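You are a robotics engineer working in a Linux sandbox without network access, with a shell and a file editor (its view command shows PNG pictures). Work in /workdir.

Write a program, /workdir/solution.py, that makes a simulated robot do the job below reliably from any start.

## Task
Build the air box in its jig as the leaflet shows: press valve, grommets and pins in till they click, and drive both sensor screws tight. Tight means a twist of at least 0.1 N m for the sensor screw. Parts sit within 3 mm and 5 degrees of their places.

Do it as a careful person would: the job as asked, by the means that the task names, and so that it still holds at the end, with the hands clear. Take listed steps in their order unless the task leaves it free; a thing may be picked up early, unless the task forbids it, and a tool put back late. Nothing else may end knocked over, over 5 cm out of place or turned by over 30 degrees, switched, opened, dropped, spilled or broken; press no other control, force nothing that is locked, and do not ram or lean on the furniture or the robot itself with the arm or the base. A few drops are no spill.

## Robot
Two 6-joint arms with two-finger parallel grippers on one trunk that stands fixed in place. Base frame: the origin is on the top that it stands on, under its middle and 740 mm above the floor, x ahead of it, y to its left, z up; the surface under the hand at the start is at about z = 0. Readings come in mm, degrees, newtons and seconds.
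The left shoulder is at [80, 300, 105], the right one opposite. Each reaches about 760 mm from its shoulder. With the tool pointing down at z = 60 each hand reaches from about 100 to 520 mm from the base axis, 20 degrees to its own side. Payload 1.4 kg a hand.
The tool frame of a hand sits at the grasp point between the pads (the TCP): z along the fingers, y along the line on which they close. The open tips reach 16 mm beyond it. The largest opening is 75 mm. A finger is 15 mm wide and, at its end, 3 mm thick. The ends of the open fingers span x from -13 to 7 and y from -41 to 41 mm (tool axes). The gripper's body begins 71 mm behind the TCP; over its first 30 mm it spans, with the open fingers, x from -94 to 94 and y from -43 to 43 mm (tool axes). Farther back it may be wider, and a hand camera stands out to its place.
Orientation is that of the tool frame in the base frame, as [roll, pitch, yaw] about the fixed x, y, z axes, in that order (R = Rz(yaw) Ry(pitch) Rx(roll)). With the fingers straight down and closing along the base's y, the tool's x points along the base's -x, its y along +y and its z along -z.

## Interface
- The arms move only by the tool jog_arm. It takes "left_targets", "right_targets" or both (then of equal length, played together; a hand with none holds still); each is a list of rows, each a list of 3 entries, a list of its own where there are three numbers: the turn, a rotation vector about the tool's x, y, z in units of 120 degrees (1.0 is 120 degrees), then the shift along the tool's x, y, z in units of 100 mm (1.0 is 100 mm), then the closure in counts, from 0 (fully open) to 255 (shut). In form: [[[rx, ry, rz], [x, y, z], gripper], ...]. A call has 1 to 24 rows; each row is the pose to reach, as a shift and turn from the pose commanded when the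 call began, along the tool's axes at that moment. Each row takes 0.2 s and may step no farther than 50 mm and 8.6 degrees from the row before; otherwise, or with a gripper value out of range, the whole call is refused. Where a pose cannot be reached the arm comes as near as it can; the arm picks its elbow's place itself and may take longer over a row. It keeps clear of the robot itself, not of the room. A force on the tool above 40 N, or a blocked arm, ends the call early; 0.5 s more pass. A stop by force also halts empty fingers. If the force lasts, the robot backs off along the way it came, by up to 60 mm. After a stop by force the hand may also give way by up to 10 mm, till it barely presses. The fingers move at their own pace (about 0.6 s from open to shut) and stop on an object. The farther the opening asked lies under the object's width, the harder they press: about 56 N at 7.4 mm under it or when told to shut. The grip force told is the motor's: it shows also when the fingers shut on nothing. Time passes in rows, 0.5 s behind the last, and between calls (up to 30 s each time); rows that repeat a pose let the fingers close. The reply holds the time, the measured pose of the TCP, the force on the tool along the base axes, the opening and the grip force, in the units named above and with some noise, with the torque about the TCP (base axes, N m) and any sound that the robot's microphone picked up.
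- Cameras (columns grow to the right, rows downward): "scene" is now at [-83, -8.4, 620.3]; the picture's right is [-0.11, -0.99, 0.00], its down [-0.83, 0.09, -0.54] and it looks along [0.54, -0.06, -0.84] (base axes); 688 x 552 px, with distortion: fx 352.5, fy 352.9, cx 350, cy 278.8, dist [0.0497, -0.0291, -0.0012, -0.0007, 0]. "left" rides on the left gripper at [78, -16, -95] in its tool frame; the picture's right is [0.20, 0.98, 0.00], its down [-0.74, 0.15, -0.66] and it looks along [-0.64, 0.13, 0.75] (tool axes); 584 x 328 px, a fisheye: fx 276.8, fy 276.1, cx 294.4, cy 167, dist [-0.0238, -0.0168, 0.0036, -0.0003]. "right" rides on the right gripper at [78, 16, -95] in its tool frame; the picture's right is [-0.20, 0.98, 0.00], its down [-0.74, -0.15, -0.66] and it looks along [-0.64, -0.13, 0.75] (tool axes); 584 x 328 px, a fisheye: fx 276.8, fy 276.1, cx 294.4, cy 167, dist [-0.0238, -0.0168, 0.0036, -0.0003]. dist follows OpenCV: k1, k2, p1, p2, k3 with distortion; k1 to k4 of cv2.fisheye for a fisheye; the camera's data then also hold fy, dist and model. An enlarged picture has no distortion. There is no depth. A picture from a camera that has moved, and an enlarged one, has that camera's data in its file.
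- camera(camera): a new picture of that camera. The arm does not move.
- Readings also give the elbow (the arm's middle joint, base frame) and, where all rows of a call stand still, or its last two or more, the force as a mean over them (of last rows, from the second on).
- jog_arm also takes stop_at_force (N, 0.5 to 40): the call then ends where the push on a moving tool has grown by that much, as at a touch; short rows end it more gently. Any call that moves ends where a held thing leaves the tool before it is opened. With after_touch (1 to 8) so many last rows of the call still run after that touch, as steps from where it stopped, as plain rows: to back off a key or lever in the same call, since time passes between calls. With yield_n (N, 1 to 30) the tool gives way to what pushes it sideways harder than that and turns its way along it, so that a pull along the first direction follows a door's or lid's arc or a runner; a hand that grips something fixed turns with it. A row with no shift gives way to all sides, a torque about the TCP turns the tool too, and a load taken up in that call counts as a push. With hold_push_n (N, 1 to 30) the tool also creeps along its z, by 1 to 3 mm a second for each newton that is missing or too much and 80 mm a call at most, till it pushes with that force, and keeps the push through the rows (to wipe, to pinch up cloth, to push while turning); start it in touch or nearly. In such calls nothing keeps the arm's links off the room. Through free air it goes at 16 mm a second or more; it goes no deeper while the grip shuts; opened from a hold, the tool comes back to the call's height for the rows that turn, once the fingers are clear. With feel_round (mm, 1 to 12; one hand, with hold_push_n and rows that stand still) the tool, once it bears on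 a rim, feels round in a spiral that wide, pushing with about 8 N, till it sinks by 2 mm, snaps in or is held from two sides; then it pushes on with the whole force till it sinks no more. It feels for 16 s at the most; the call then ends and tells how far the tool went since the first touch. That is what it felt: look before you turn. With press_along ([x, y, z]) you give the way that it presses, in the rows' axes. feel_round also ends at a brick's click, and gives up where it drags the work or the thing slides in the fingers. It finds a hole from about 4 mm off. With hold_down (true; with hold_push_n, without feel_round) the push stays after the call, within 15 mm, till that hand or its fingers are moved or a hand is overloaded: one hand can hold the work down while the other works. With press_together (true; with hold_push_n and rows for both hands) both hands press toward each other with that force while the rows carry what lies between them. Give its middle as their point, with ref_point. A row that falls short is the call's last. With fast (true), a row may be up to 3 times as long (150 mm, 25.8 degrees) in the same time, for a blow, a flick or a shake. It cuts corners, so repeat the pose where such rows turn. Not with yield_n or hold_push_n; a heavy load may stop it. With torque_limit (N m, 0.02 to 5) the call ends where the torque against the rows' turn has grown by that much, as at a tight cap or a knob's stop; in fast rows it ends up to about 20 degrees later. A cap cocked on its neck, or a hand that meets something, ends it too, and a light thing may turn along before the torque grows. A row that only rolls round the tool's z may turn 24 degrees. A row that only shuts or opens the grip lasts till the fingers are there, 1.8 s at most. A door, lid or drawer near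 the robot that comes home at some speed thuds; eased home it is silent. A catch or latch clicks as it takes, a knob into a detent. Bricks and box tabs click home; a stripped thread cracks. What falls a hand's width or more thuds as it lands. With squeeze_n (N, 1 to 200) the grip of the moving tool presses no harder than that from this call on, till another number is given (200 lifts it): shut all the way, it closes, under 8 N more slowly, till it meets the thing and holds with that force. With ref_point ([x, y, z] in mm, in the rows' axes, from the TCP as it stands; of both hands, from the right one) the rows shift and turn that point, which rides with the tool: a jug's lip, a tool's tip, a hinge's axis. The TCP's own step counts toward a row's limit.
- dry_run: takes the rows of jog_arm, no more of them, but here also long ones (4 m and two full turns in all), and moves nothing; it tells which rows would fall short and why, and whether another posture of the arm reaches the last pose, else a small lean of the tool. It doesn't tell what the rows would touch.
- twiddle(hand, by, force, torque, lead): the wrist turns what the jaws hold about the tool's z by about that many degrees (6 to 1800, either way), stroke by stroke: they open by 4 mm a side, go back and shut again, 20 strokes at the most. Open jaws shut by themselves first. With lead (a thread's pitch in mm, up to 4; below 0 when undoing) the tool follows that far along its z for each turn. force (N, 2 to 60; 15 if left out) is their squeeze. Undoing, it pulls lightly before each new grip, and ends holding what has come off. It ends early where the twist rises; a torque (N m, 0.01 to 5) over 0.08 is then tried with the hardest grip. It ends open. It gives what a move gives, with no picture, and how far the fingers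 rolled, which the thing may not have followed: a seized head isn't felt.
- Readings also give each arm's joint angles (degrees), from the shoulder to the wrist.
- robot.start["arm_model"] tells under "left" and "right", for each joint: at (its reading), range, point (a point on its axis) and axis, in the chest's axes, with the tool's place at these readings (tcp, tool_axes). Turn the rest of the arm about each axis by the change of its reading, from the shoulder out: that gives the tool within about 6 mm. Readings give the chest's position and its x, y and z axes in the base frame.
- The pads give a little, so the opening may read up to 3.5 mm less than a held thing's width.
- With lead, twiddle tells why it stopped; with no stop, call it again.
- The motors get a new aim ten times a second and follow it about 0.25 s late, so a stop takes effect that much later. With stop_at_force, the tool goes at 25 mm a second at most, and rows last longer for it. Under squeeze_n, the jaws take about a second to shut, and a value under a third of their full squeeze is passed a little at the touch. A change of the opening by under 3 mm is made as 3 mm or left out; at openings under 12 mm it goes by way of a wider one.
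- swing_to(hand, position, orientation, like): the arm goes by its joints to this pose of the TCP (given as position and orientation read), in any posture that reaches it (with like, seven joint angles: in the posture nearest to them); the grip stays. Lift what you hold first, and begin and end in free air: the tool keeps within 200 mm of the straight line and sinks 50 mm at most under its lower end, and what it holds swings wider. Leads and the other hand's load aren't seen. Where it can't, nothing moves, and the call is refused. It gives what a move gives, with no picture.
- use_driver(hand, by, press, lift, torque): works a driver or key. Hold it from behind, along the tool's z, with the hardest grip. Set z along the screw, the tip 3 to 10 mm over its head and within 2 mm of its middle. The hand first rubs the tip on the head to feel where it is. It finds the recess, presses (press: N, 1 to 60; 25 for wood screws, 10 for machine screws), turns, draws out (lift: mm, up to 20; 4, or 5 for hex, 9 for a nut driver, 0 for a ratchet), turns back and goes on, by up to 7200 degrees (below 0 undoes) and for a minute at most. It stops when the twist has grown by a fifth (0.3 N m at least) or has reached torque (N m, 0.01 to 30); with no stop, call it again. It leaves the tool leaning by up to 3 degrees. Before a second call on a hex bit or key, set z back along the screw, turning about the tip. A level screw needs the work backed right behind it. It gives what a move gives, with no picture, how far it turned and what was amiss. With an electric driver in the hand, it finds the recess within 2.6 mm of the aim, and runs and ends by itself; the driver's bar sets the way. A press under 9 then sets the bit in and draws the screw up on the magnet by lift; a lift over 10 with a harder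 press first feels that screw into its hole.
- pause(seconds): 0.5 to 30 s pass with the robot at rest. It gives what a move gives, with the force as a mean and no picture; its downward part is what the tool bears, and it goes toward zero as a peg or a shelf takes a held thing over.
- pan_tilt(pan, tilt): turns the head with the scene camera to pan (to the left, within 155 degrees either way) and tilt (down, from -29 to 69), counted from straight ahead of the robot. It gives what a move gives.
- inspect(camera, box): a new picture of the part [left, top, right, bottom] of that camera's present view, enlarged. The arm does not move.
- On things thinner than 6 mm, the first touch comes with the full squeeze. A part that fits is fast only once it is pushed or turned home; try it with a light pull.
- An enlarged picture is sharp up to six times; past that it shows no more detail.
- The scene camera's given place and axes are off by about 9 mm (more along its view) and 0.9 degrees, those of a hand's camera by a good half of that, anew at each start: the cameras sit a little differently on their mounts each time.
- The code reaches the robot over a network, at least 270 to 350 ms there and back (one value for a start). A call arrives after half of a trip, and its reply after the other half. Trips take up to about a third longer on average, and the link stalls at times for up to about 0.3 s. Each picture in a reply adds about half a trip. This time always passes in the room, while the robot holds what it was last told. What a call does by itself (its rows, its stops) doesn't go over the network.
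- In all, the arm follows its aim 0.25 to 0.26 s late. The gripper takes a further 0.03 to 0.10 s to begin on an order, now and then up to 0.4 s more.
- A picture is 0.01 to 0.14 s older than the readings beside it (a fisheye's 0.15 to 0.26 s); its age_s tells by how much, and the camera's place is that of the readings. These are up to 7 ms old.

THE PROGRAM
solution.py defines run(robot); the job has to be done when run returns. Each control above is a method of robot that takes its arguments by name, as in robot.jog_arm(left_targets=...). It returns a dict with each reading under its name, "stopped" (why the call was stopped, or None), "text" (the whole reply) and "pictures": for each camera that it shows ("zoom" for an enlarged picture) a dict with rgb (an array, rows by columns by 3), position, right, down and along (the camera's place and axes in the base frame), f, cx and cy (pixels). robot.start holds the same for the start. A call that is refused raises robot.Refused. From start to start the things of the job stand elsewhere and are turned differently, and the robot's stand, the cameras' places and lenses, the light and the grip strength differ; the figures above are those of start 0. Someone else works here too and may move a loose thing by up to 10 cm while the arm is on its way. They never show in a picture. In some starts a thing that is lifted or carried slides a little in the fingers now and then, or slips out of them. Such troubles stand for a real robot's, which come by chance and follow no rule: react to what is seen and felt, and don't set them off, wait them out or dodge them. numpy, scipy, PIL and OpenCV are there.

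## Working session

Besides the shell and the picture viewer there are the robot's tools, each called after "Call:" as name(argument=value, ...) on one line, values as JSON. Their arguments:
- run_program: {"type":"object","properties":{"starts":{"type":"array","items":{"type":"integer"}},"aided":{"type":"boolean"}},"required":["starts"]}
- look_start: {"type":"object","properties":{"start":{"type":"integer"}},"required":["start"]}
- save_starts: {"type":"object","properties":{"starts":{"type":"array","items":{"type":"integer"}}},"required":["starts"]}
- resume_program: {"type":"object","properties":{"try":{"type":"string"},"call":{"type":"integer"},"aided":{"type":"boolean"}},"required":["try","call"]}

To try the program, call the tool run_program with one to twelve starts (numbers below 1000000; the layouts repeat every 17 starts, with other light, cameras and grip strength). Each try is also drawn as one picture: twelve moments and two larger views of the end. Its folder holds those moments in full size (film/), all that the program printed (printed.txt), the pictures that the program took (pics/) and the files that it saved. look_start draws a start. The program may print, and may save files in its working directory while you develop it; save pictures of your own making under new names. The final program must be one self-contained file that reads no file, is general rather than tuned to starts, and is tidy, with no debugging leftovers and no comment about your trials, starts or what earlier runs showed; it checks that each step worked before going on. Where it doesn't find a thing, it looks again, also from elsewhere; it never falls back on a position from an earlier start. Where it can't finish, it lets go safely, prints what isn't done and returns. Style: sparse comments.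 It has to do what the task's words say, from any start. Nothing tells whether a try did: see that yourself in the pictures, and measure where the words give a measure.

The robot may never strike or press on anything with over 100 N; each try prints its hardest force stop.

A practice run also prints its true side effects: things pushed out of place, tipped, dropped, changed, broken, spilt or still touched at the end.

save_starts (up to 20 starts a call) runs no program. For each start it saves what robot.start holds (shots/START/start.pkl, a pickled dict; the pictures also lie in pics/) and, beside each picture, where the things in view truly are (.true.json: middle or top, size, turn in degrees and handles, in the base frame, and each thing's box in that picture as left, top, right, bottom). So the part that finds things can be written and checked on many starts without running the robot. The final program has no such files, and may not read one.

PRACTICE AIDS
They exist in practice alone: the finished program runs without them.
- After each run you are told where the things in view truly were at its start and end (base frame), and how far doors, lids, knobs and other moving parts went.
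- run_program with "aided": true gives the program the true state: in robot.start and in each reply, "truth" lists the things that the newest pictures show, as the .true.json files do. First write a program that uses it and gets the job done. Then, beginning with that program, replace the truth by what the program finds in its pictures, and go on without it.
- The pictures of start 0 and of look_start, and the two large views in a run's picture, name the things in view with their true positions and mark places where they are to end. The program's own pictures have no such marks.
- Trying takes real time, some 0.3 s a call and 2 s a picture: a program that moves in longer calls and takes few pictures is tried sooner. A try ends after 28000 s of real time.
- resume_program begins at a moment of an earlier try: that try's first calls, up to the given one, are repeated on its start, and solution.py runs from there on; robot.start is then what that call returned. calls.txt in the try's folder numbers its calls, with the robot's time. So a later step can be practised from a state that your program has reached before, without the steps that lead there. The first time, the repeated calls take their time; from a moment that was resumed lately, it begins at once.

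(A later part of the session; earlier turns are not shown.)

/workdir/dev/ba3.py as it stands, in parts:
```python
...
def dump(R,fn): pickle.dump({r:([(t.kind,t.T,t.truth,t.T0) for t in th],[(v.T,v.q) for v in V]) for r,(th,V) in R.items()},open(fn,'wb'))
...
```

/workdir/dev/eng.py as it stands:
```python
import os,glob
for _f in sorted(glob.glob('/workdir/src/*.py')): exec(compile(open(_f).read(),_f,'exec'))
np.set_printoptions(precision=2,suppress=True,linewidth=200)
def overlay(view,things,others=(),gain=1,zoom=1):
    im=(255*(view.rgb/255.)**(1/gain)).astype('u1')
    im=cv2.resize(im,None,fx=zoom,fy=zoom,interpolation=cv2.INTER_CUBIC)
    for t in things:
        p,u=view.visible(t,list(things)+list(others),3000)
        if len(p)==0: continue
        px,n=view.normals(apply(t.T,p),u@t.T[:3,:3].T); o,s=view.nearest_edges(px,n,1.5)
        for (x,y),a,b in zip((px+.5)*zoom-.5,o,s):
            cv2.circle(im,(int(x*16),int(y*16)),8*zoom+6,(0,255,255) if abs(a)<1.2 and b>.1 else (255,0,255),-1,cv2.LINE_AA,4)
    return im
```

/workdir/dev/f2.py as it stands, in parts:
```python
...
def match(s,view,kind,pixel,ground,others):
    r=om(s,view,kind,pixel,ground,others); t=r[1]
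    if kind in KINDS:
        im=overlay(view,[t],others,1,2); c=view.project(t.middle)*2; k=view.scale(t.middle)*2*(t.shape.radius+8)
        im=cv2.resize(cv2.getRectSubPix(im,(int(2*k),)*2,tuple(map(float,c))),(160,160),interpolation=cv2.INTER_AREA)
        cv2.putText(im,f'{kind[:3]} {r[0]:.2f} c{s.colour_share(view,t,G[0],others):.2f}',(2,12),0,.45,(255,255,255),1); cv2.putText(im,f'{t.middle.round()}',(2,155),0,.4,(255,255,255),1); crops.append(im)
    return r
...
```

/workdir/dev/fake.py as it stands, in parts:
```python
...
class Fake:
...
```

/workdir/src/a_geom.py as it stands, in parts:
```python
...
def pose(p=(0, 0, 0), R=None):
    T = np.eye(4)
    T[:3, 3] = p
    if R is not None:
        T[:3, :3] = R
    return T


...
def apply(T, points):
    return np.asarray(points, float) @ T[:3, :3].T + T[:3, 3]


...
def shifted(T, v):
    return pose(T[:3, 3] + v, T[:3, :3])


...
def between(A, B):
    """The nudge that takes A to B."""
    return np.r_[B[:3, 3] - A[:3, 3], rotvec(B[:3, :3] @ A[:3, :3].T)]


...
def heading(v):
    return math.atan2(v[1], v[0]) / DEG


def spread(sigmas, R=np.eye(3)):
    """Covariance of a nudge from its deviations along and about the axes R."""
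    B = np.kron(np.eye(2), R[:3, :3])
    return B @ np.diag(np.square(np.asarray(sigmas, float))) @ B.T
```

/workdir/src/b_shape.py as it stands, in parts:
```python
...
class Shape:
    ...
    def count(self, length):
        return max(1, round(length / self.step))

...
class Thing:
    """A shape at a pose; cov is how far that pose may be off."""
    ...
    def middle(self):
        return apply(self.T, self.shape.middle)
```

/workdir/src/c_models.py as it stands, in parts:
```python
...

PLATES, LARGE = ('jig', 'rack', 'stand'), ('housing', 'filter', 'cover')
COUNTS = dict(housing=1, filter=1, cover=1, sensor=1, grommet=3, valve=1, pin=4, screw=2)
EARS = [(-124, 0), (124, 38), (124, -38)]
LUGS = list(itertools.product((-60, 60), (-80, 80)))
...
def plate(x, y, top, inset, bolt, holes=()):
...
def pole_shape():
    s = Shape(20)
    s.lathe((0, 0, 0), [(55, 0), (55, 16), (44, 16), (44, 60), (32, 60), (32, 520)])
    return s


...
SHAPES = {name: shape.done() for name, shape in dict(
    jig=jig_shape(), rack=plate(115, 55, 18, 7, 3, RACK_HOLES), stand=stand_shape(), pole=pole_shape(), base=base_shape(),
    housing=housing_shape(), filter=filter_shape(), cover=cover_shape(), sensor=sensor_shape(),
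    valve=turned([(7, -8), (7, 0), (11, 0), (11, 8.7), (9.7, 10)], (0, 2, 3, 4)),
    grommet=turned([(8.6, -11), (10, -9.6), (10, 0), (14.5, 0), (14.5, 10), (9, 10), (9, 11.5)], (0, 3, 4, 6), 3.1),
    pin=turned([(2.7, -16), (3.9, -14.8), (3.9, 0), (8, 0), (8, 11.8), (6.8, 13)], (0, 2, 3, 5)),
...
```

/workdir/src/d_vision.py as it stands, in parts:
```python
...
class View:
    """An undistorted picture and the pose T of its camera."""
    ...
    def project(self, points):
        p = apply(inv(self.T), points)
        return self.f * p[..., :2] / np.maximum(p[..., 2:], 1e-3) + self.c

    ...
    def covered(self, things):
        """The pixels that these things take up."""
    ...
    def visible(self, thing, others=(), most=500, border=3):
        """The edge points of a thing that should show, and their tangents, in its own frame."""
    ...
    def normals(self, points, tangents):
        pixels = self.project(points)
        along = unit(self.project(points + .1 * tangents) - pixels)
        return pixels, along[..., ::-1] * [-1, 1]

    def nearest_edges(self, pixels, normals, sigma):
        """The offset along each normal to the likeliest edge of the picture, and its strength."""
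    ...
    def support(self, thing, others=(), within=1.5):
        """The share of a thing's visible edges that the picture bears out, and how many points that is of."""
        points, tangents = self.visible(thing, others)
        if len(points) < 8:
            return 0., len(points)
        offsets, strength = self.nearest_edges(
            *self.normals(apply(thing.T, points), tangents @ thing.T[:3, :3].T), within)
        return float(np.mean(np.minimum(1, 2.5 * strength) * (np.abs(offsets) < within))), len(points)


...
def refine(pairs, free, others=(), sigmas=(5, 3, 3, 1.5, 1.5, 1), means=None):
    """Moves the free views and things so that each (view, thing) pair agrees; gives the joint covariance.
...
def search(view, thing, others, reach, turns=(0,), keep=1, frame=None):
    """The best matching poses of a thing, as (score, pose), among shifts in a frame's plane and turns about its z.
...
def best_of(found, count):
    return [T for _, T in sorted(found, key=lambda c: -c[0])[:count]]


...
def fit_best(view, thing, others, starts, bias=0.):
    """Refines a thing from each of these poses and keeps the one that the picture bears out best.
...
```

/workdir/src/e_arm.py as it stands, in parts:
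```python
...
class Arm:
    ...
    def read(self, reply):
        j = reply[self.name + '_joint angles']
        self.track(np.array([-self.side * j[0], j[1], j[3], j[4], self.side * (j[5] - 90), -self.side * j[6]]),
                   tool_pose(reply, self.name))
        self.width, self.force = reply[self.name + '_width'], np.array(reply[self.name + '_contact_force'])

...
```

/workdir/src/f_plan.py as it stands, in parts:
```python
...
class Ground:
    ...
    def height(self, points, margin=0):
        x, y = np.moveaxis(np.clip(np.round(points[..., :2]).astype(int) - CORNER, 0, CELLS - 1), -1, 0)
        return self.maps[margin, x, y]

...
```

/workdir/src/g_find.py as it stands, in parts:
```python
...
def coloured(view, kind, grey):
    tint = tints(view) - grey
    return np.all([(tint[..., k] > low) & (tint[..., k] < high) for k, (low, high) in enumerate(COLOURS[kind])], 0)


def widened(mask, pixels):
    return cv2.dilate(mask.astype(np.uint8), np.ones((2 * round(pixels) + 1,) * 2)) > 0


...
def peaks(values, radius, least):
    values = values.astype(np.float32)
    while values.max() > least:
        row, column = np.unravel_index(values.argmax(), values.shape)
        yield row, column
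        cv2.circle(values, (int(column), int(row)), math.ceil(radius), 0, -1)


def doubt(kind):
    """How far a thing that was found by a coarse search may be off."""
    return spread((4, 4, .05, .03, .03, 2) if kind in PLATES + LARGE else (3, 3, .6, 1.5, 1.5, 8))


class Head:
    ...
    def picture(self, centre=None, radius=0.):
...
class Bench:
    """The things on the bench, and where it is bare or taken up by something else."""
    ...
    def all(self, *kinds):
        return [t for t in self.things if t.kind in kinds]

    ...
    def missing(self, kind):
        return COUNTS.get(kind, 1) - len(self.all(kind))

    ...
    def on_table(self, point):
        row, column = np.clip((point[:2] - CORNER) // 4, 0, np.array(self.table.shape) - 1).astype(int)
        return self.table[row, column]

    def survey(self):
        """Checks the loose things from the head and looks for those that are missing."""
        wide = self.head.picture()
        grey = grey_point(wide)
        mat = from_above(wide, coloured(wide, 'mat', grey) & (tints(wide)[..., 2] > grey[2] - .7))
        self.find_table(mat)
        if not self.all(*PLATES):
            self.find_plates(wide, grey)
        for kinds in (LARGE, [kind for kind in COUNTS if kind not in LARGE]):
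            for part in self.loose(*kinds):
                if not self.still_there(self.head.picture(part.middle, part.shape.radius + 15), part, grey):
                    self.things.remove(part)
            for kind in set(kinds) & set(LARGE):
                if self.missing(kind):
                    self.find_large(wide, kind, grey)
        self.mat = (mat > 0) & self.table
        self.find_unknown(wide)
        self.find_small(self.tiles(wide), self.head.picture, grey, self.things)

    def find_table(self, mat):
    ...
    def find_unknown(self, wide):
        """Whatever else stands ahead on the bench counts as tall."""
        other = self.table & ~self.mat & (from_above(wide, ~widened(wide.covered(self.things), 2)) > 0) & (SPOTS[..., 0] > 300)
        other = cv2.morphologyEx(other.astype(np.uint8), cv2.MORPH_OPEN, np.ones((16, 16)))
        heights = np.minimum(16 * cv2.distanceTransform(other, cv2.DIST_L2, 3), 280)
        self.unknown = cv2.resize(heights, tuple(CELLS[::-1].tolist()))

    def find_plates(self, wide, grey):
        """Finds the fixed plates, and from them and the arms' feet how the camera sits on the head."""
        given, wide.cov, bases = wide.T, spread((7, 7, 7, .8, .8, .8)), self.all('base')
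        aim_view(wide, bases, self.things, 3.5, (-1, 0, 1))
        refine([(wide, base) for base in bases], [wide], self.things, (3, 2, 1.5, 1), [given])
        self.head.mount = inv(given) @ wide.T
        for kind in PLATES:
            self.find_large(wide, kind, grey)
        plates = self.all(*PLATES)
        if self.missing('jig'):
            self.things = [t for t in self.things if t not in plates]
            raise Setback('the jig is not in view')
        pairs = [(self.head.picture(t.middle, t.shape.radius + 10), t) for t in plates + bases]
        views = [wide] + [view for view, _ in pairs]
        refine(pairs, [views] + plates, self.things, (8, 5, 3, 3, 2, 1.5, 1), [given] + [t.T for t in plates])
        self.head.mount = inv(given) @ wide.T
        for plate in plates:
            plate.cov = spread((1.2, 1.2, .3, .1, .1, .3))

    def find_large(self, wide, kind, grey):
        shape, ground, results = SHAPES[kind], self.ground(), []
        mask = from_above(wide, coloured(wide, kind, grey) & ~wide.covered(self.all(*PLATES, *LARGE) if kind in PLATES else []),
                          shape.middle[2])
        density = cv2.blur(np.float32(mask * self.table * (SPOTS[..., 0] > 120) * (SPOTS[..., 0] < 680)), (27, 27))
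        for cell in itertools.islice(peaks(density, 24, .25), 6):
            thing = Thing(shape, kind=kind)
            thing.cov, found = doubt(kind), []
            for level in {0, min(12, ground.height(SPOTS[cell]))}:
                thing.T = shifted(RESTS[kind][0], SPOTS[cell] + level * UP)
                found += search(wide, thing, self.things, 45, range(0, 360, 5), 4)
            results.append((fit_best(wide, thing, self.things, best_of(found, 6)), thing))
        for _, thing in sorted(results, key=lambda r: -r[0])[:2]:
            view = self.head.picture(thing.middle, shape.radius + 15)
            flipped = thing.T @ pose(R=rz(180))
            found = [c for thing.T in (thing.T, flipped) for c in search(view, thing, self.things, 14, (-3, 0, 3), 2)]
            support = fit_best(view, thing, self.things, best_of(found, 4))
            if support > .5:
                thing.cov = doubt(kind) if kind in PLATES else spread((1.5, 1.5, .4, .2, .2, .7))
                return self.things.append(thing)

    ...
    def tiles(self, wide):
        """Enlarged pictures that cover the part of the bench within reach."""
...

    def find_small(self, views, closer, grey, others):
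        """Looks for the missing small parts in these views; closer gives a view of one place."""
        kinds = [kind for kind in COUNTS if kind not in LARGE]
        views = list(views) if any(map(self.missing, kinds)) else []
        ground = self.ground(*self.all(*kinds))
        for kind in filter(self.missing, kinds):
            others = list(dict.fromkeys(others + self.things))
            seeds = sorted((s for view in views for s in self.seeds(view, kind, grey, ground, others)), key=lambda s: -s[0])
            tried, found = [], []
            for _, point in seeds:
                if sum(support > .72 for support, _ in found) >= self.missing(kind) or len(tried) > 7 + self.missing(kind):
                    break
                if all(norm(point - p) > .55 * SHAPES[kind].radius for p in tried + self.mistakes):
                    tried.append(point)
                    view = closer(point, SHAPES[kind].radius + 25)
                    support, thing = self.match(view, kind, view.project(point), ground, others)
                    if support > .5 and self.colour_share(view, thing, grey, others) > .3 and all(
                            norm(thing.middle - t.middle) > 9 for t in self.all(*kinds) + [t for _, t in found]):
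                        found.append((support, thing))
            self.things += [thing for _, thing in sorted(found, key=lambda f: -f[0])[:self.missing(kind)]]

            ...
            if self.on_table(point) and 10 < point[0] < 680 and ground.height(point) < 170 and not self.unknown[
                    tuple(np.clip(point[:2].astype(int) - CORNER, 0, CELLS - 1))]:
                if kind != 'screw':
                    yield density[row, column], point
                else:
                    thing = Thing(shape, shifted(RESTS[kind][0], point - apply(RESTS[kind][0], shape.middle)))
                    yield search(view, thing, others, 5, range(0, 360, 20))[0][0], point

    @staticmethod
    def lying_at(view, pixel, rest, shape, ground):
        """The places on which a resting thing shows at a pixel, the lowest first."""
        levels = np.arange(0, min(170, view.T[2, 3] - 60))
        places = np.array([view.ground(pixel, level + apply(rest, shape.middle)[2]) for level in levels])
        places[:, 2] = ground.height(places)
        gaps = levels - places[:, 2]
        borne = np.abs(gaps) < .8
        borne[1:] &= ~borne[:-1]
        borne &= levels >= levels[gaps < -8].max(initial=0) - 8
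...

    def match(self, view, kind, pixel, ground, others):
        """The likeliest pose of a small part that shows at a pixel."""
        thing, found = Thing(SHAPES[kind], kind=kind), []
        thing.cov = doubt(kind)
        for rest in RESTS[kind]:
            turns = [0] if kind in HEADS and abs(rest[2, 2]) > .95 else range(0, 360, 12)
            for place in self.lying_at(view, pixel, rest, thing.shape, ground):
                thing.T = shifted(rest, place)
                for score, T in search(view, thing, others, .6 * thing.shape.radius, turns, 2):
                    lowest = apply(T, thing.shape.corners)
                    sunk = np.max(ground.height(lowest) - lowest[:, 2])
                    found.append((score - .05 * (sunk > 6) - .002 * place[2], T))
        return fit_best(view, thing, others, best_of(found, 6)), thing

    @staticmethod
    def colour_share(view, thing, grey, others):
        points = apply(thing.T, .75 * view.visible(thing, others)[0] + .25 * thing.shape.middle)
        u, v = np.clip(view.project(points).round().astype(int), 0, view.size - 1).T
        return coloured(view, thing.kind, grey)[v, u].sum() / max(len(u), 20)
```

View /workdir/pics/m.png

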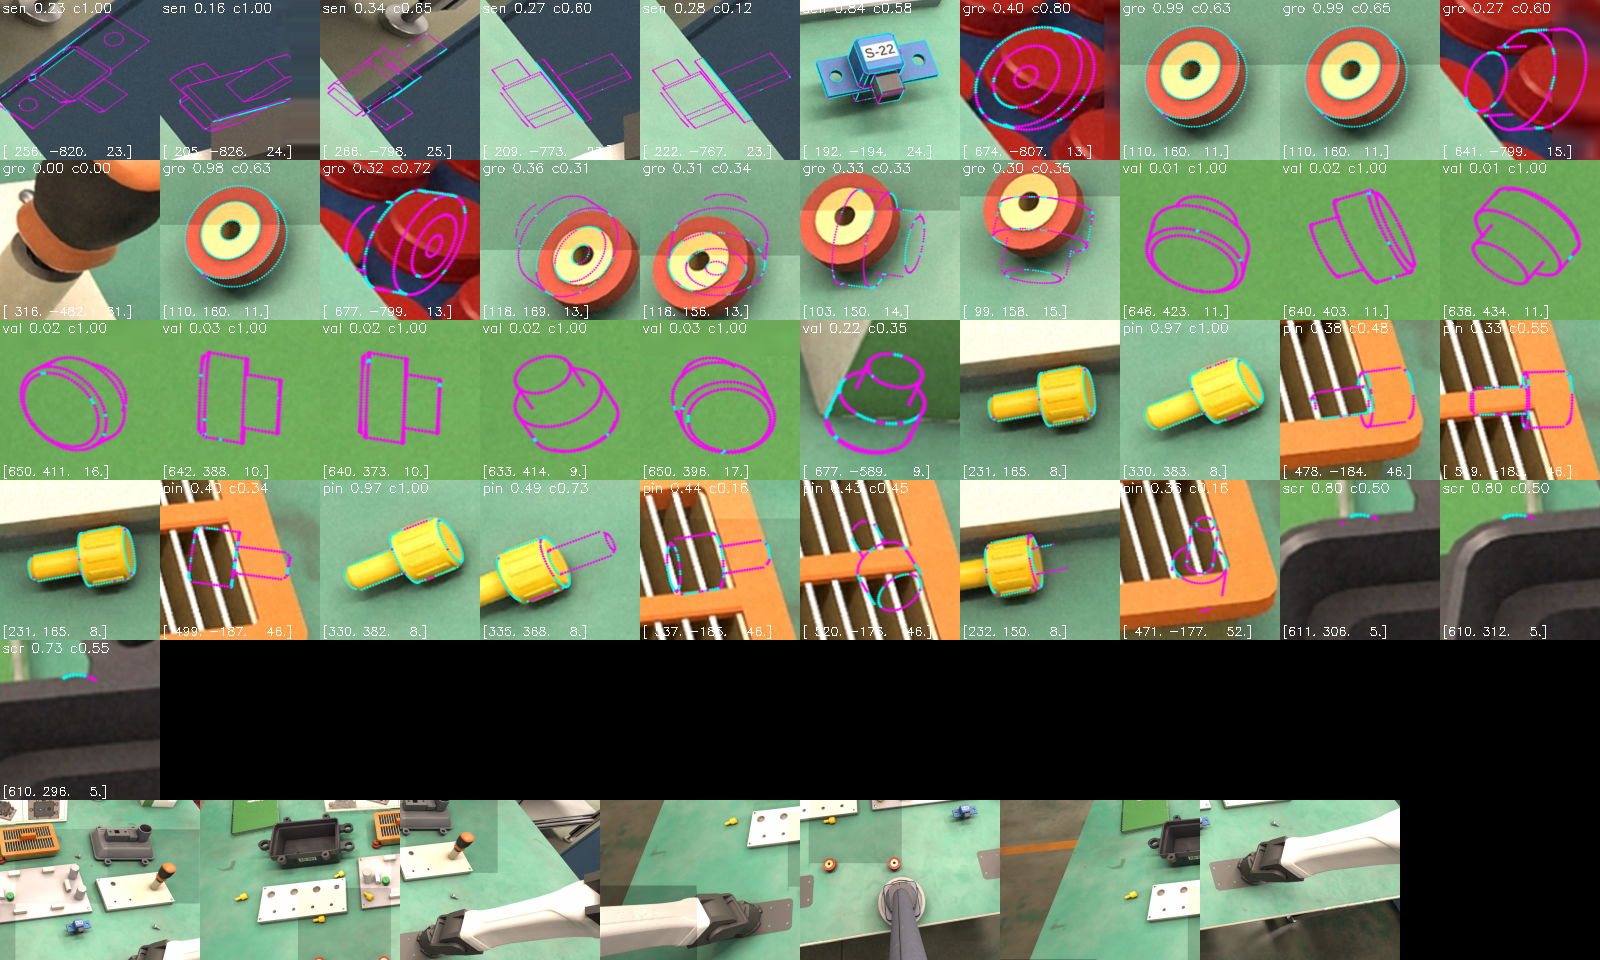

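```bash
cd /workdir && cat > dev/ed.py <<'EOF'
def sub(f,a,b):
    f='/workdir/src/'+f if '/' not in f else f
    s=open(f).read(); assert s.count(a)==1,(f,s.count(a),a); open(f,'w').write(s.replace(a,b))
def cut(f,a,b,new):
    """replace from a up to (not including) b"""
    f='/workdir/src/'+f if '/' not in f else f
    s=open(f).read(); i=s.index(a); j=s.index(b,i+1) if b else len(s); open(f,'w').write(s[:i]+new+s[j:])
EOF
cd dev && python3 - <<'EOF'
from ed import *
cut('g_find.py','    def find_small','    @staticmethod\n    def lying_at','''    def find_small(self, views, closer, grey, fingers=()):
        """Looks for the missing small parts in these views; closer gives a view of one place."""
        views = list(views) if any(map(self.missing, SMALL)) else []
        ground = self.ground(*self.all(*SMALL))
        for kind in filter(self.missing, SMALL):
            others, radius = [*self.things, *fingers], SHAPES[kind].radius
            seeds = sorted((s for view in views for s in self.seeds(view, kind, grey, ground, others)), key=lambda s: -s[0])
            tried, found = [], []
            for _, point in seeds:
                if sum(support > .75 for support, _ in found) >= self.missing(kind) or len(tried) > 7 + self.missing(kind):
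                    break
                if all(norm(point - p) > .8 * radius for p in tried + self.mistakes + [t.middle for _, t in found]):
                    tried.append(point)
                    view = closer(point, radius + 25)
                    support, thing = self.match(view, kind, view.project(point), ground, others)
                    if support > .58 and self.colour_share(view, thing, grey, others) > .3 and all(
                            norm(thing.middle - t.middle) > .8 * radius for t in self.all(kind) + [t for _, t in found]):
                        found.append((support, thing))
            self.things += [thing for _, thing in sorted(found, key=lambda f: -f[0])[:self.missing(kind)]]

    def seeds(self, view, kind, grey, ground, others):
        """Points where a part of this kind may lie, each with its promise."""
        shape, rest = SHAPES[kind], RESTS[kind][0]
        scale = view.scale(view.ground(view.size / 2))
        mask = coloured(view, kind, grey) & ~widened(view.covered(self.all(*SMALL, 'base', 'pole')), scale)
        if kind == 'screw':
            unlike = norm(view.rgb.astype(np.float32) - cv2.medianBlur(view.rgb, 2 * round(12 * scale) + 1), axis=2)
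            edges = np.zeros_like(mask)
            for thing in others:
                u, v = view.project(apply(thing.T, view.visible(thing, others, 5000)[0])).round().astype(int).T
                edges[v, u] = True
            mask &= (unlike > 22) & ~widened(edges, 1.5 * scale)
        size = shape.radius * scale
        near, far = (cv2.GaussianBlur(np.float32(mask), (0, 0), k * size) for k in (.5, 1.3))
        for row, column in itertools.islice(peaks(near - 1.3 * far, size, .06), 25):
            place = self.lying_at(view, (column, row), rest, shape, ground)[0]
            thing = Thing(shape, shifted(rest, place))
            if self.on_table(place) and 10 < place[0] < 680 and place[2] < 170:
                score = search(view, thing, others, .5 * shape.radius, range(0, 360, 24))[0][0] if kind == 'screw' else 0
                yield score + (near - 1.3 * far)[row, column], thing.middle

''')
sub('g_find.py','''        return fit_best(view, thing, others, best_of(found, 6)), thing
''','''        support = fit_best(view, thing, others, best_of(found, 6))
        return support * min(1, 2 * len(view.visible(thing, others)[0]) / (len(view.visible(thing)[0]) + 1)), thing
''')
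sub('g_find.py','''        for kinds in (LARGE, [kind for kind in COUNTS if kind not in LARGE]):''','''        for kinds in (LARGE, SMALL):''')
sub('g_find.py','self.head.picture, grey, self.things)','self.head.picture, grey)')
sub('c_models.py',"PLATES, LARGE = ('jig', 'rack', 'stand'), ('housing', 'filter', 'cover')\n","PLATES, LARGE = ('jig', 'rack', 'stand'), ('housing', 'filter', 'cover')\nSMALL = ('sensor', 'grommet', 'valve', 'pin', 'screw')\n")
EOF
cat > fa.sh <<'EOF'
cd /workdir/dev; export OPENBLAS_NUM_THREADS=1
(python3 f1.py 17 20 21 22 24 > /tmp/o1 2>&1 & python3 f1.py 25 29 30 31 33 > /tmp/o2 2>&1; wait; cat /tmp/o1 /tmp/o2 | sed -E 's/[a-z]{3} [01]\.[0-9], //g; s/ +/ /g' | cut -c1-330)
EOF
bash fa.sh; python3 -c "
import cv2,numpy as np
cv2.imwrite('/workdir/pics/m.png',np.vstack([np.hstack([cv2.resize(cv2.imread(f'/tmp/f{n}.png'),(860,685),interpolation=cv2.INTER_AREA) for n in r]) for r in ((17,22),(29,20))]))"
```

```text
17 39s 52 sen 2.5, !!MISS valve[319. -26. 21.], !!MISS grommet[475. -13. 11.], !!MISS grommet[89. 7. 11.], !!MISS pin[279. 29. 20.], !!MISS pin[370. 110. 8.], !!MISS screw[ 460. -265. 4.], !!EXTRA pin[232. 150. 8.]
20 43s 47 sta 0.8 yaw-180, !!MISS cover[454. -1. 39.], !!MISS grommet[120. 442. 11.], !!MISS pin[183. 724. 8.], scr 0.9
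21 35s 44 !!MISS cover[ 526. -672. 39.], sen 2.0, !!MISS grommet[105. -1. 11.], !!MISS pin[268. 132. 8.], scr 0.6
22 32s 44 !!MISS stand[295. -90. 59.], !!MISS cover[ 527. -119. 39.], !!MISS grommet[ 80. 608. 11.], !!MISS pin[176. 565. 8.], !!MISS screw[390. 6. 4.], !!EXTRA pin[169. 374. 8.], !!EXTRA screw[684. 348. 45.]
24 36s 49 !!MISS sensor[133. -25. 11.], !!MISS grommet[150. 75. 11.], !!MISS grommet[185. -10. 11.], !!MISS pin[298. -42. 20.], !!MISS pin[ 319. -114. 20.], !!MISS screw[ 304. -151. 16.], !!MISS screw[ 174. -195. 4.]
25 45s 48 !!MISS grommet[303. 90. 23.], gro 3.4 tilt-11, !!MISS screw[305. -13. 16.], !!MISS screw[ 314. -130. 4.]
29 38s 39 !!MISS rack[295. 105. 9.], !!MISS pin[172. 93. 8.], scr 0.9
30 41s 53 !!MISS sensor[ 165. -127. 24.], val 4.0 tilt-180, !!MISS grommet[163. -44. 11.], !!MISS grommet[ 332. -169. 23.], !!MISS pin[335. -36. 20.], !!MISS pin[257. 8. 20.], !!MISS screw[ 248. -234. 16.], !!EXTRA screw[ 631. -444. 5.]
31 41s 47 !!MISS grommet[382. -28. 23.], !!MISS pin[259. 74. 8.], !!MISS pin[334. 69. 8.], !!MISS pin[ 371. -150. 20.], !!MISS screw[297. -21. 16.], !!MISS screw[163. -33. 4.]
33 43s 49 !!MISS rack[295. 105. 9.], sen 17.6 z-12, !!MISS valve[199. 53. 9.], !!MISS pin[438. -70. 8.], !!MISS pin[299. -31. 8.], !!EXTRA rack[356. 165. 9.]
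```

View /workdir/pics/m.png

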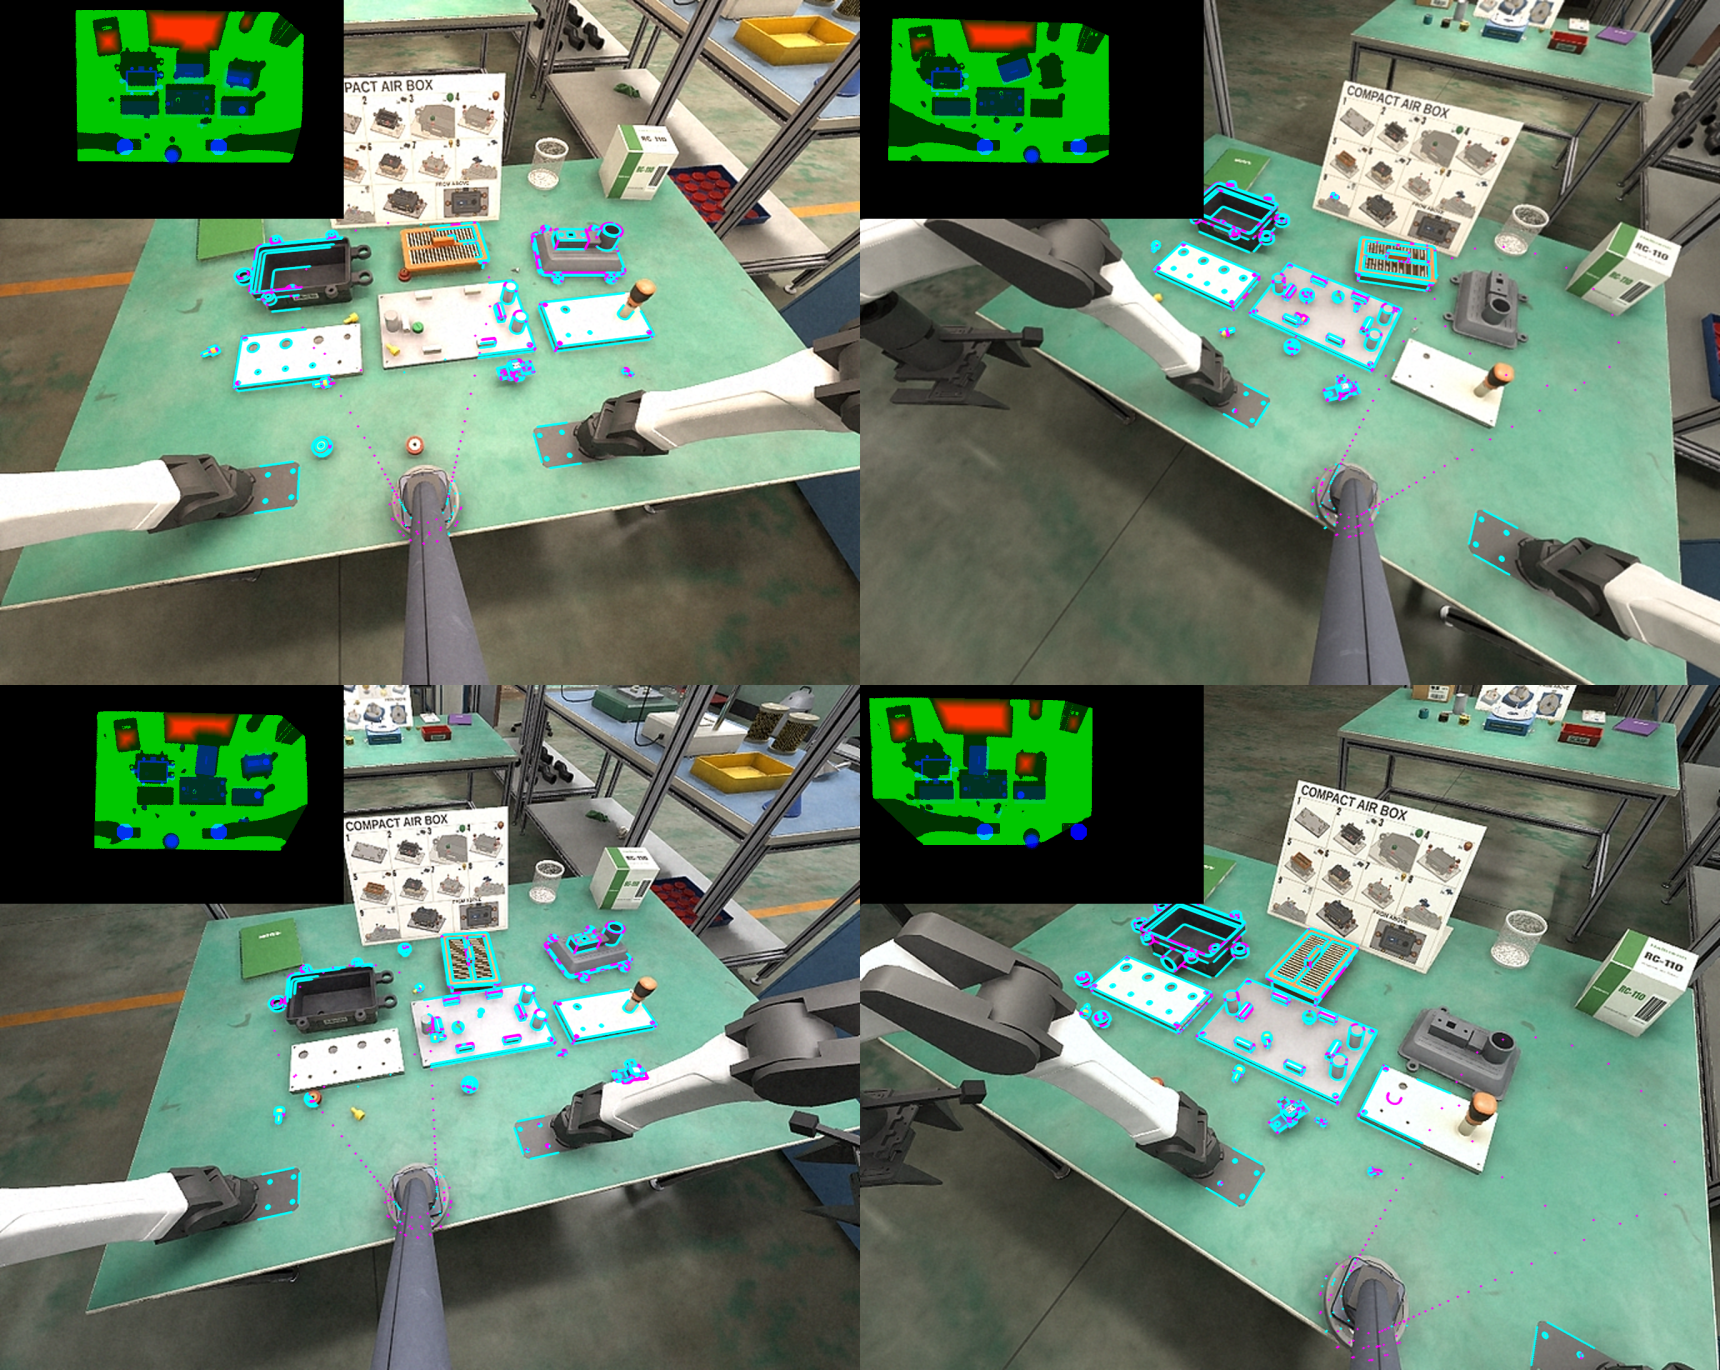

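```bash
cd /workdir/dev && python3 - <<'EOF'
from ed import *
sub('c_models.py',"(32, 60), (32, 520)]","(26, 60), (26, 160)]")
sub('g_find.py','''        self.mat = (mat > 0) & self.table
        self.find_unknown(wide)
        self.find_small(self.tiles(wide), self.head.picture, grey)
''','''        self.mat, self.unknown = (mat > 0) & self.table, 0 * self.unknown
        self.find_small(self.tiles(wide), self.head.picture, grey)
        self.find_unknown(wide)
''')
sub('g_find.py','np.ones((16, 16))','np.ones((11, 11))')
EOF
bash fa.sh
```

```text
Traceback (most recent call last):
 File "/workdir/dev/f1.py", line 17, in <module>
 F=Fake(n); b=Bench(F); t0=time.time(); b.survey()
 ~~~~~~~~^^
 File "/workdir/src/g_find.py", line 109, in survey
 self.find_plates(wide, grey)
 ~~~~~~~~~~~~~~~~^^^^^^^^^^^^
 File "/workdir/src/g_find.py", line 147, in find_plates
 raise Setback('the jig is not in view')
eng.Setback: the jig is not in view
25 38s 41 !!MISS grommet[338. 224. 14.], scr 0.5
29 33s 38 scr 1.0
Traceback (most recent call last):
 File "/workdir/dev/f1.py", line 17, in <module>
 F=Fake(n); b=Bench(F); t0=time.time(); b.survey()
 ~~~~~~~~^^
 File "/workdir/src/g_find.py", line 109, in survey
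 self.find_plates(wide, grey)
 ~~~~~~~~~~~~~~~~^^^^^^^^^^^^
 File "/workdir/src/g_find.py", line 147, in find_plates
 raise Setback('the jig is not in view')
eng.Setback: the jig is not in view
```

```bash
cd /workdir/dev && cat > f3.py <<'EOF'
from f1 import *
import eng
of=fit_best; L=[]
def fb(view,thing,others,starts,bias=0.):
    r=of(view,thing,others,starts,bias)
    if thing.kind in PLATES+LARGE: print('  ',thing.kind,'f',round(view.f),round(r,2),thing.T[:3,3].round(),round(heading(thing.T[:3,0])),len(view.visible(thing,others)[0]))
    return r
eng.fit_best=fb
for n in map(int,sys.argv[1:]):
    F=Fake(n); b=Bench(F); b.find_small=lambda *a:0
    try: b.survey()
    except Setback as e: print(e)
    print(n,between(pose(),b.head.mount))
EOF
python3 f3.py 17 30 | head -60
```

```text
   jig f 284 0.69 [343. -99.   0.] -90 730
   jig f 284 0.35 [ 333. -355.   -0.] 85 767
   jig f 284 0.39 [335. 191.  -0.] -90 779
   jig f 284 0.35 [335. 245.  -0.] -90 773
   jig f 284 0.43 [340. -84.   0.] 91 742
   jig f 284 0.24 [313. -45.   0.] -75 732
   jig f 1065 0.46 [ 344. -101.    0.] -90 730
   jig f 1059 0.38 [344. -98.  -0.] 89 741
   rack f 284 0.42 [ 301. -133.    0.] 90 784
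   rack f 284 0.58 [ 297. -405.    0.] 89 784
   rack f 284 0.81 [300. 213.   0.] -90 784
   rack f 284 0.56 [301. 168.   0.] 90 784
   rack f 284 0.36 [373. -63.  -0.] 90 721
   rack f 284 0.47 [302. -63.  -0.] 90 721
   rack f 1273 0.44 [301. 209.   0.] -90 784
   rack f 1307 0.45 [ 298. -407.    0.] -90 784
   stand f 284 0.42 [ 301. -148.    0.] 90 615
   stand f 284 0.52 [ 299. -349.    0.] -93 602
   stand f 284 0.59 [300. 153.  -0.] 90 593
   stand f 284 0.57 [300. 231.  -0.] 90 597
   stand f 284 0.56 [302. -49.   0.] -92 538
   stand f 284 0.9 [ 297. -391.    0.] -90 605
   stand f 1218 0.76 [ 298. -392.    0.] -90 605
the jig is not in view
17 [-3.72  5.37  0.46 -0.72 -0.69 -0.31]
   jig f 279 0.66 [340. -98.   0.] -90 729
   jig f 279 0.28 [ 336. -367.   -0.] -90 763
   jig f 279 0.43 [336. 203.  -0.] 90 765
   jig f 279 0.37 [335. 246.   0.] -90 776
   jig f 279 0.29 [337.   5.   0.] -85 737
   jig f 279 0.27 [ 338. -209.    0.] 86 780
   jig f 1039 0.39 [ 340. -101.    0.] -89 729
   jig f 1030 0.34 [334. 203.  -0.] -90 779
   rack f 279 0.5 [304. -62.  -0.] -90 721
   rack f 279 0.58 [ 299. -407.   -0.] 90 784
   rack f 279 0.81 [301. 213.   0.] -90 784
   rack f 279 0.43 [300. 276.   0.] -90 784
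   rack f 279 0.44 [303. -19.   0.] 90 720
   rack f 279 0.38 [ 303. -177.   -0.] 90 784
   rack f 1357 0.46 [301. 211.   0.] -90 784
   rack f 1156 0.45 [ 300. -408.    0.] 90 784
   stand f 279 0.57 [303. -47.  -0.] -90 532
   stand f 279 0.52 [ 299. -349.    0.] -90 603
   stand f 279 0.73 [300. 196.  -0.] 90 593
   stand f 279 0.58 [300. 234.  -0.] 90 596
   stand f 279 0.48 [303.  -4.   0.] -90 537
   stand f 279 0.48 [ 303. -148.    0.] 90 615
   stand f 1275 0.51 [301. 196.   0.] 90 593
the jig is not in view
30 [-1.54 -2.86  4.06  0.55 -0.25  0.1 ]
```

```bash
cd /workdir/dev && python3 - <<'EOF'
from ed import *
sub('g_find.py','''    return spread((4, 4, .05, .03, .03, 2) if kind in PLATES + LARGE else (3, 3, .6, 1.5, 1.5, 8))''',
'''    return spread((8, 8, 8, .7, .7, 2) if kind in PLATES else (4, 4, 1.5, .4, .4, 2) if kind in LARGE else (3, 3, .6, 1.5, 1.5, 8))''')
sub('g_find.py','''        pairs = [(self.head.picture(t.middle''','''        for plate in plates:
            plate.T = pose(wide.ground(wide.project(plate.T[:3, 3])), rz(heading(plate.T[:3, 0])))
            plate.cov = spread((8, 8, .02, .01, .01, 2))
        refine([(wide, t) for t in plates + bases], [wide] + plates, self.things, means=[given] + [t.T for t in plates])
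        self.head.mount = inv(given) @ wide.T
        pairs = [(self.head.picture(t.middle''')
sub('g_find.py','''self.things, (8, 5, 3, 3, 2, 1.5, 1), [given] + [t.T for t in plates])''','''self.things, means=[given] + [t.T for t in plates])''')
sub('g_find.py','''                thing.cov = doubt(kind) if kind in PLATES else spread((1.5, 1.5, .4, .2, .2, .7))''','''                thing.cov = spread((1.5, 1.5, .8, .3, .3, .7))''')
EOF
bash fa.sh
```

```text
17 34s 40 sen 2.0, !!MISS screw[ 460. -265. 4.], scr 0.6
20 40s 44 hou 2.0, !!MISS grommet[120. 442. 11.], !!MISS pin[183. 724. 8.], scr 0.9
21 30s 37 !!MISS cover[ 526. -672. 39.], scr 0.6
22 40s 51 !!MISS grommet[ 80. 608. 11.], !!MISS pin[176. 565. 8.], !!EXTRA pin[169. 374. 8.]
24 45s 50 gro 3.7 tilt180, !!MISS screw[ 174. -195. 4.]
25 40s 40 gro 3.1 tilt-11, scr 1.1
29 36s 38 scr 0.9
30 38s 46 !!MISS screw[ 248. -234. 16.], scr 1.0
31 49s 43 !!MISS sensor[ 119. -136. 24.], scr 0.8
33 34s 40 sen 17.3 z-12, scr 0.7
```

```bash
cd /workdir/dev && export OPENBLAS_NUM_THREADS=1; python3 f3.py 21 | grep cover; sed -i 's/    if kind in KINDS:/    if kind in KINDS and (r[0]>.42 or kind=="sensor") and r[0]<.93:/' f2.py; python3 f2.py screw,sensor,grommet,pin 17 22 24 30 31 33 | cut -c1-10
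```

```text
   cover f 328 0.46 [ 537. -336.    0.] -60 697
   cover f 328 0.33 [628. -43.  -0.] -1 494
   cover f 1767 0.25 [ 528. -330.    0.] 117 681
   cover f 1673 0.2 [627. -42.   0.] 180 492
17 jig 0.5
22 jig 0.7
24 jig 0.5
30 jig 0.6
31 jig 0.6
33 jig 0.6
```

View /workdir/pics/m.png

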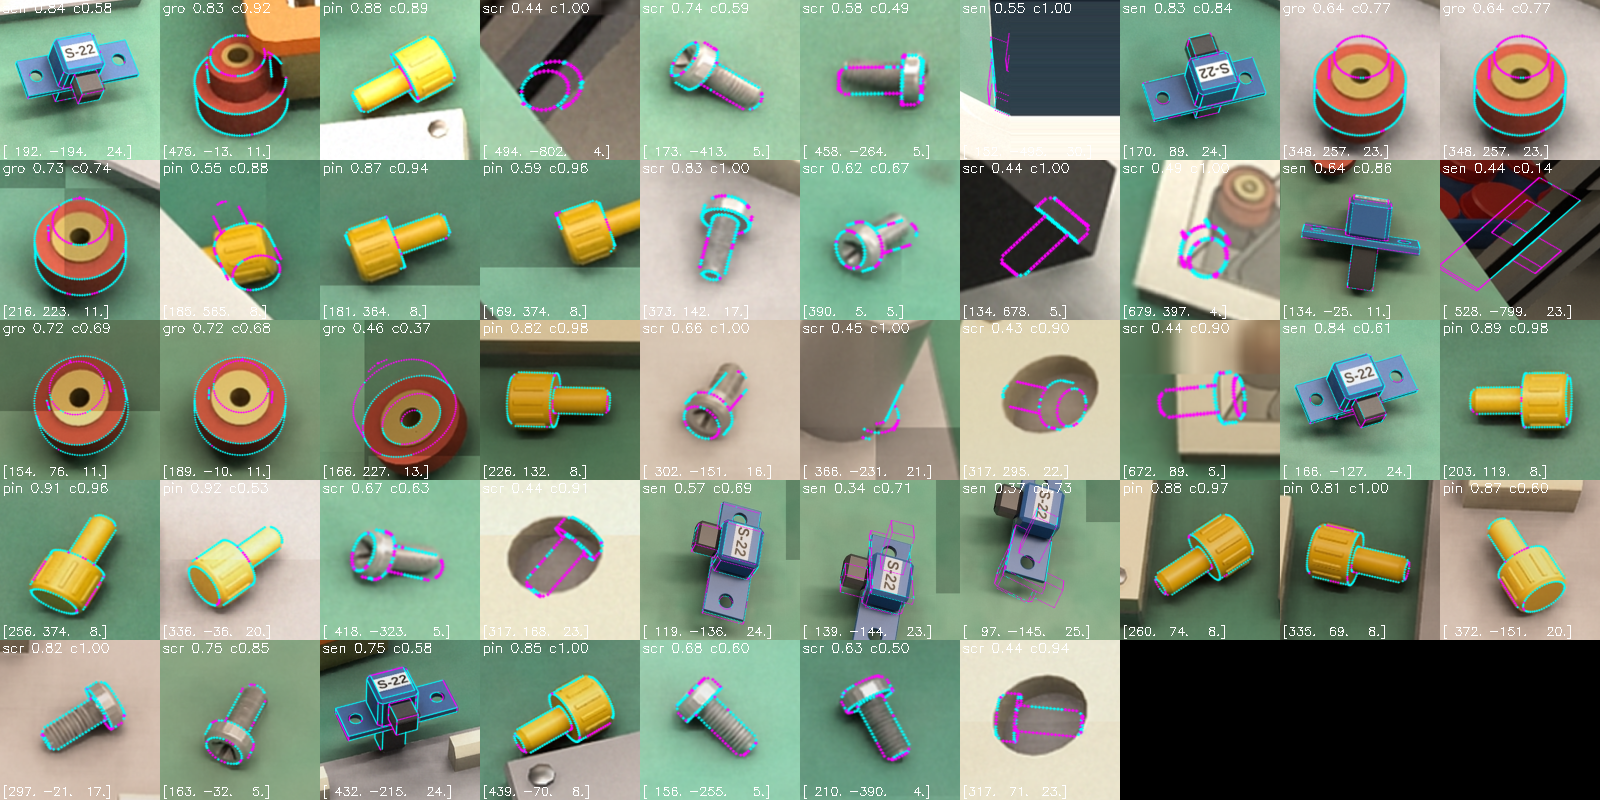

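```bash
cd /workdir/dev && export OPENBLAS_NUM_THREADS=1; python3 - <<'EOF'
from ed import *
cut('g_find.py','    def match(self','    @staticmethod\n    def colour_share','''    def match(self, view, kind, pixel, ground, others):
        """The likeliest pose of a small part that shows near a pixel, and how well the picture bears it out."""
        thing, results = Thing(SHAPES[kind], kind=kind), []
        thing.cov = doubt(kind)
        for reach in (.7, .35):
            starts = []
            for rest in RESTS[kind]:
                turns = [0] if kind in HEADS and abs(rest[2, 2]) > .95 else range(0, 360, 12)
                for place in self.lying_at(view, pixel, rest, thing.shape, ground):
                    thing.T = shifted(rest, place)
                    starts += search(view, thing, others, reach * thing.shape.radius, turns, 2)
            for T in best_of(starts, 8):
                support = fit_best(view, thing, others, [T])
                shown = len(view.visible(thing, others)[0]) / (len(view.visible(thing)[0]) + 1)
                points = apply(thing.T, thing.shape.points)
                astray = abs(np.percentile(ground.height(points) - points[:, 2], 98)) > 3.5
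                results.append((support * min(1, .3 + shown) - .08 * astray - .002 * thing.middle[2], thing.T))
            support, thing.T = max(results, key=lambda r: r[0])
            pixel = view.project(thing.middle)
            if support < .35:
                break
        return support, thing

''')
sub('d_vision.py','''        offsets, strength = self.nearest_edges(
            *self.normals(apply(thing.T, points), tangents @ thing.T[:3, :3].T), within)''','''        within = max(within, .45 * self.scale(thing.middle))
        offsets, strength = self.nearest_edges(
            *self.normals(apply(thing.T, points), tangents @ thing.T[:3, :3].T), within)''')
EOF
cat > /tmp/a.py <<'EOF'
import sys; sys.path.insert(0,'/workdir/dev')
from fake import *
from scipy.optimize import minimize
D=[]
for n in (17,20,21,22,24,25,29,30,31,33):
    F=Fake(n); b=Bench(F); b.find_small=lambda *a:0; b.find_large0=b.find_large
    b.find_large=lambda w,k,g: b.find_large0(w,k,g) if k in PLATES else 0
    b.survey(); g=b.ground()
    for t in F.truth:
        if t['name']=='sensor screw':
            v=b.head.picture(np.array(t['centre']),30); s,x=b.match(v,'screw',v.project(np.array(t['centre'])),g,b.things)
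            v=View(dict(rgb=v.rgb,f=v.f,cx=v.c[0]+.5,cy=v.c[1]+.5),v.T); D.append((v.rgb,v.f,v.c,v.T,x.T,s))
pickle.dump(D,open('/tmp/screws.pkl','wb')); print(np.array([d[-1] for d in D]))
EOF
python3 /tmp/a.py; python3 -c "
import cv2
cv2.imwrite('/workdir/pics/m.png',cv2.resize(cv2.imread('/tmp/f21.png'),(1000,797),interpolation=cv2.INTER_AREA))"
```

```text
[0.59 0.76 0.79 0.73 0.62 0.71 0.79 0.63 0.71 0.6  0.83 0.78 0.91 0.64 0.79 0.68 0.79 0.73 0.61 0.72]
```

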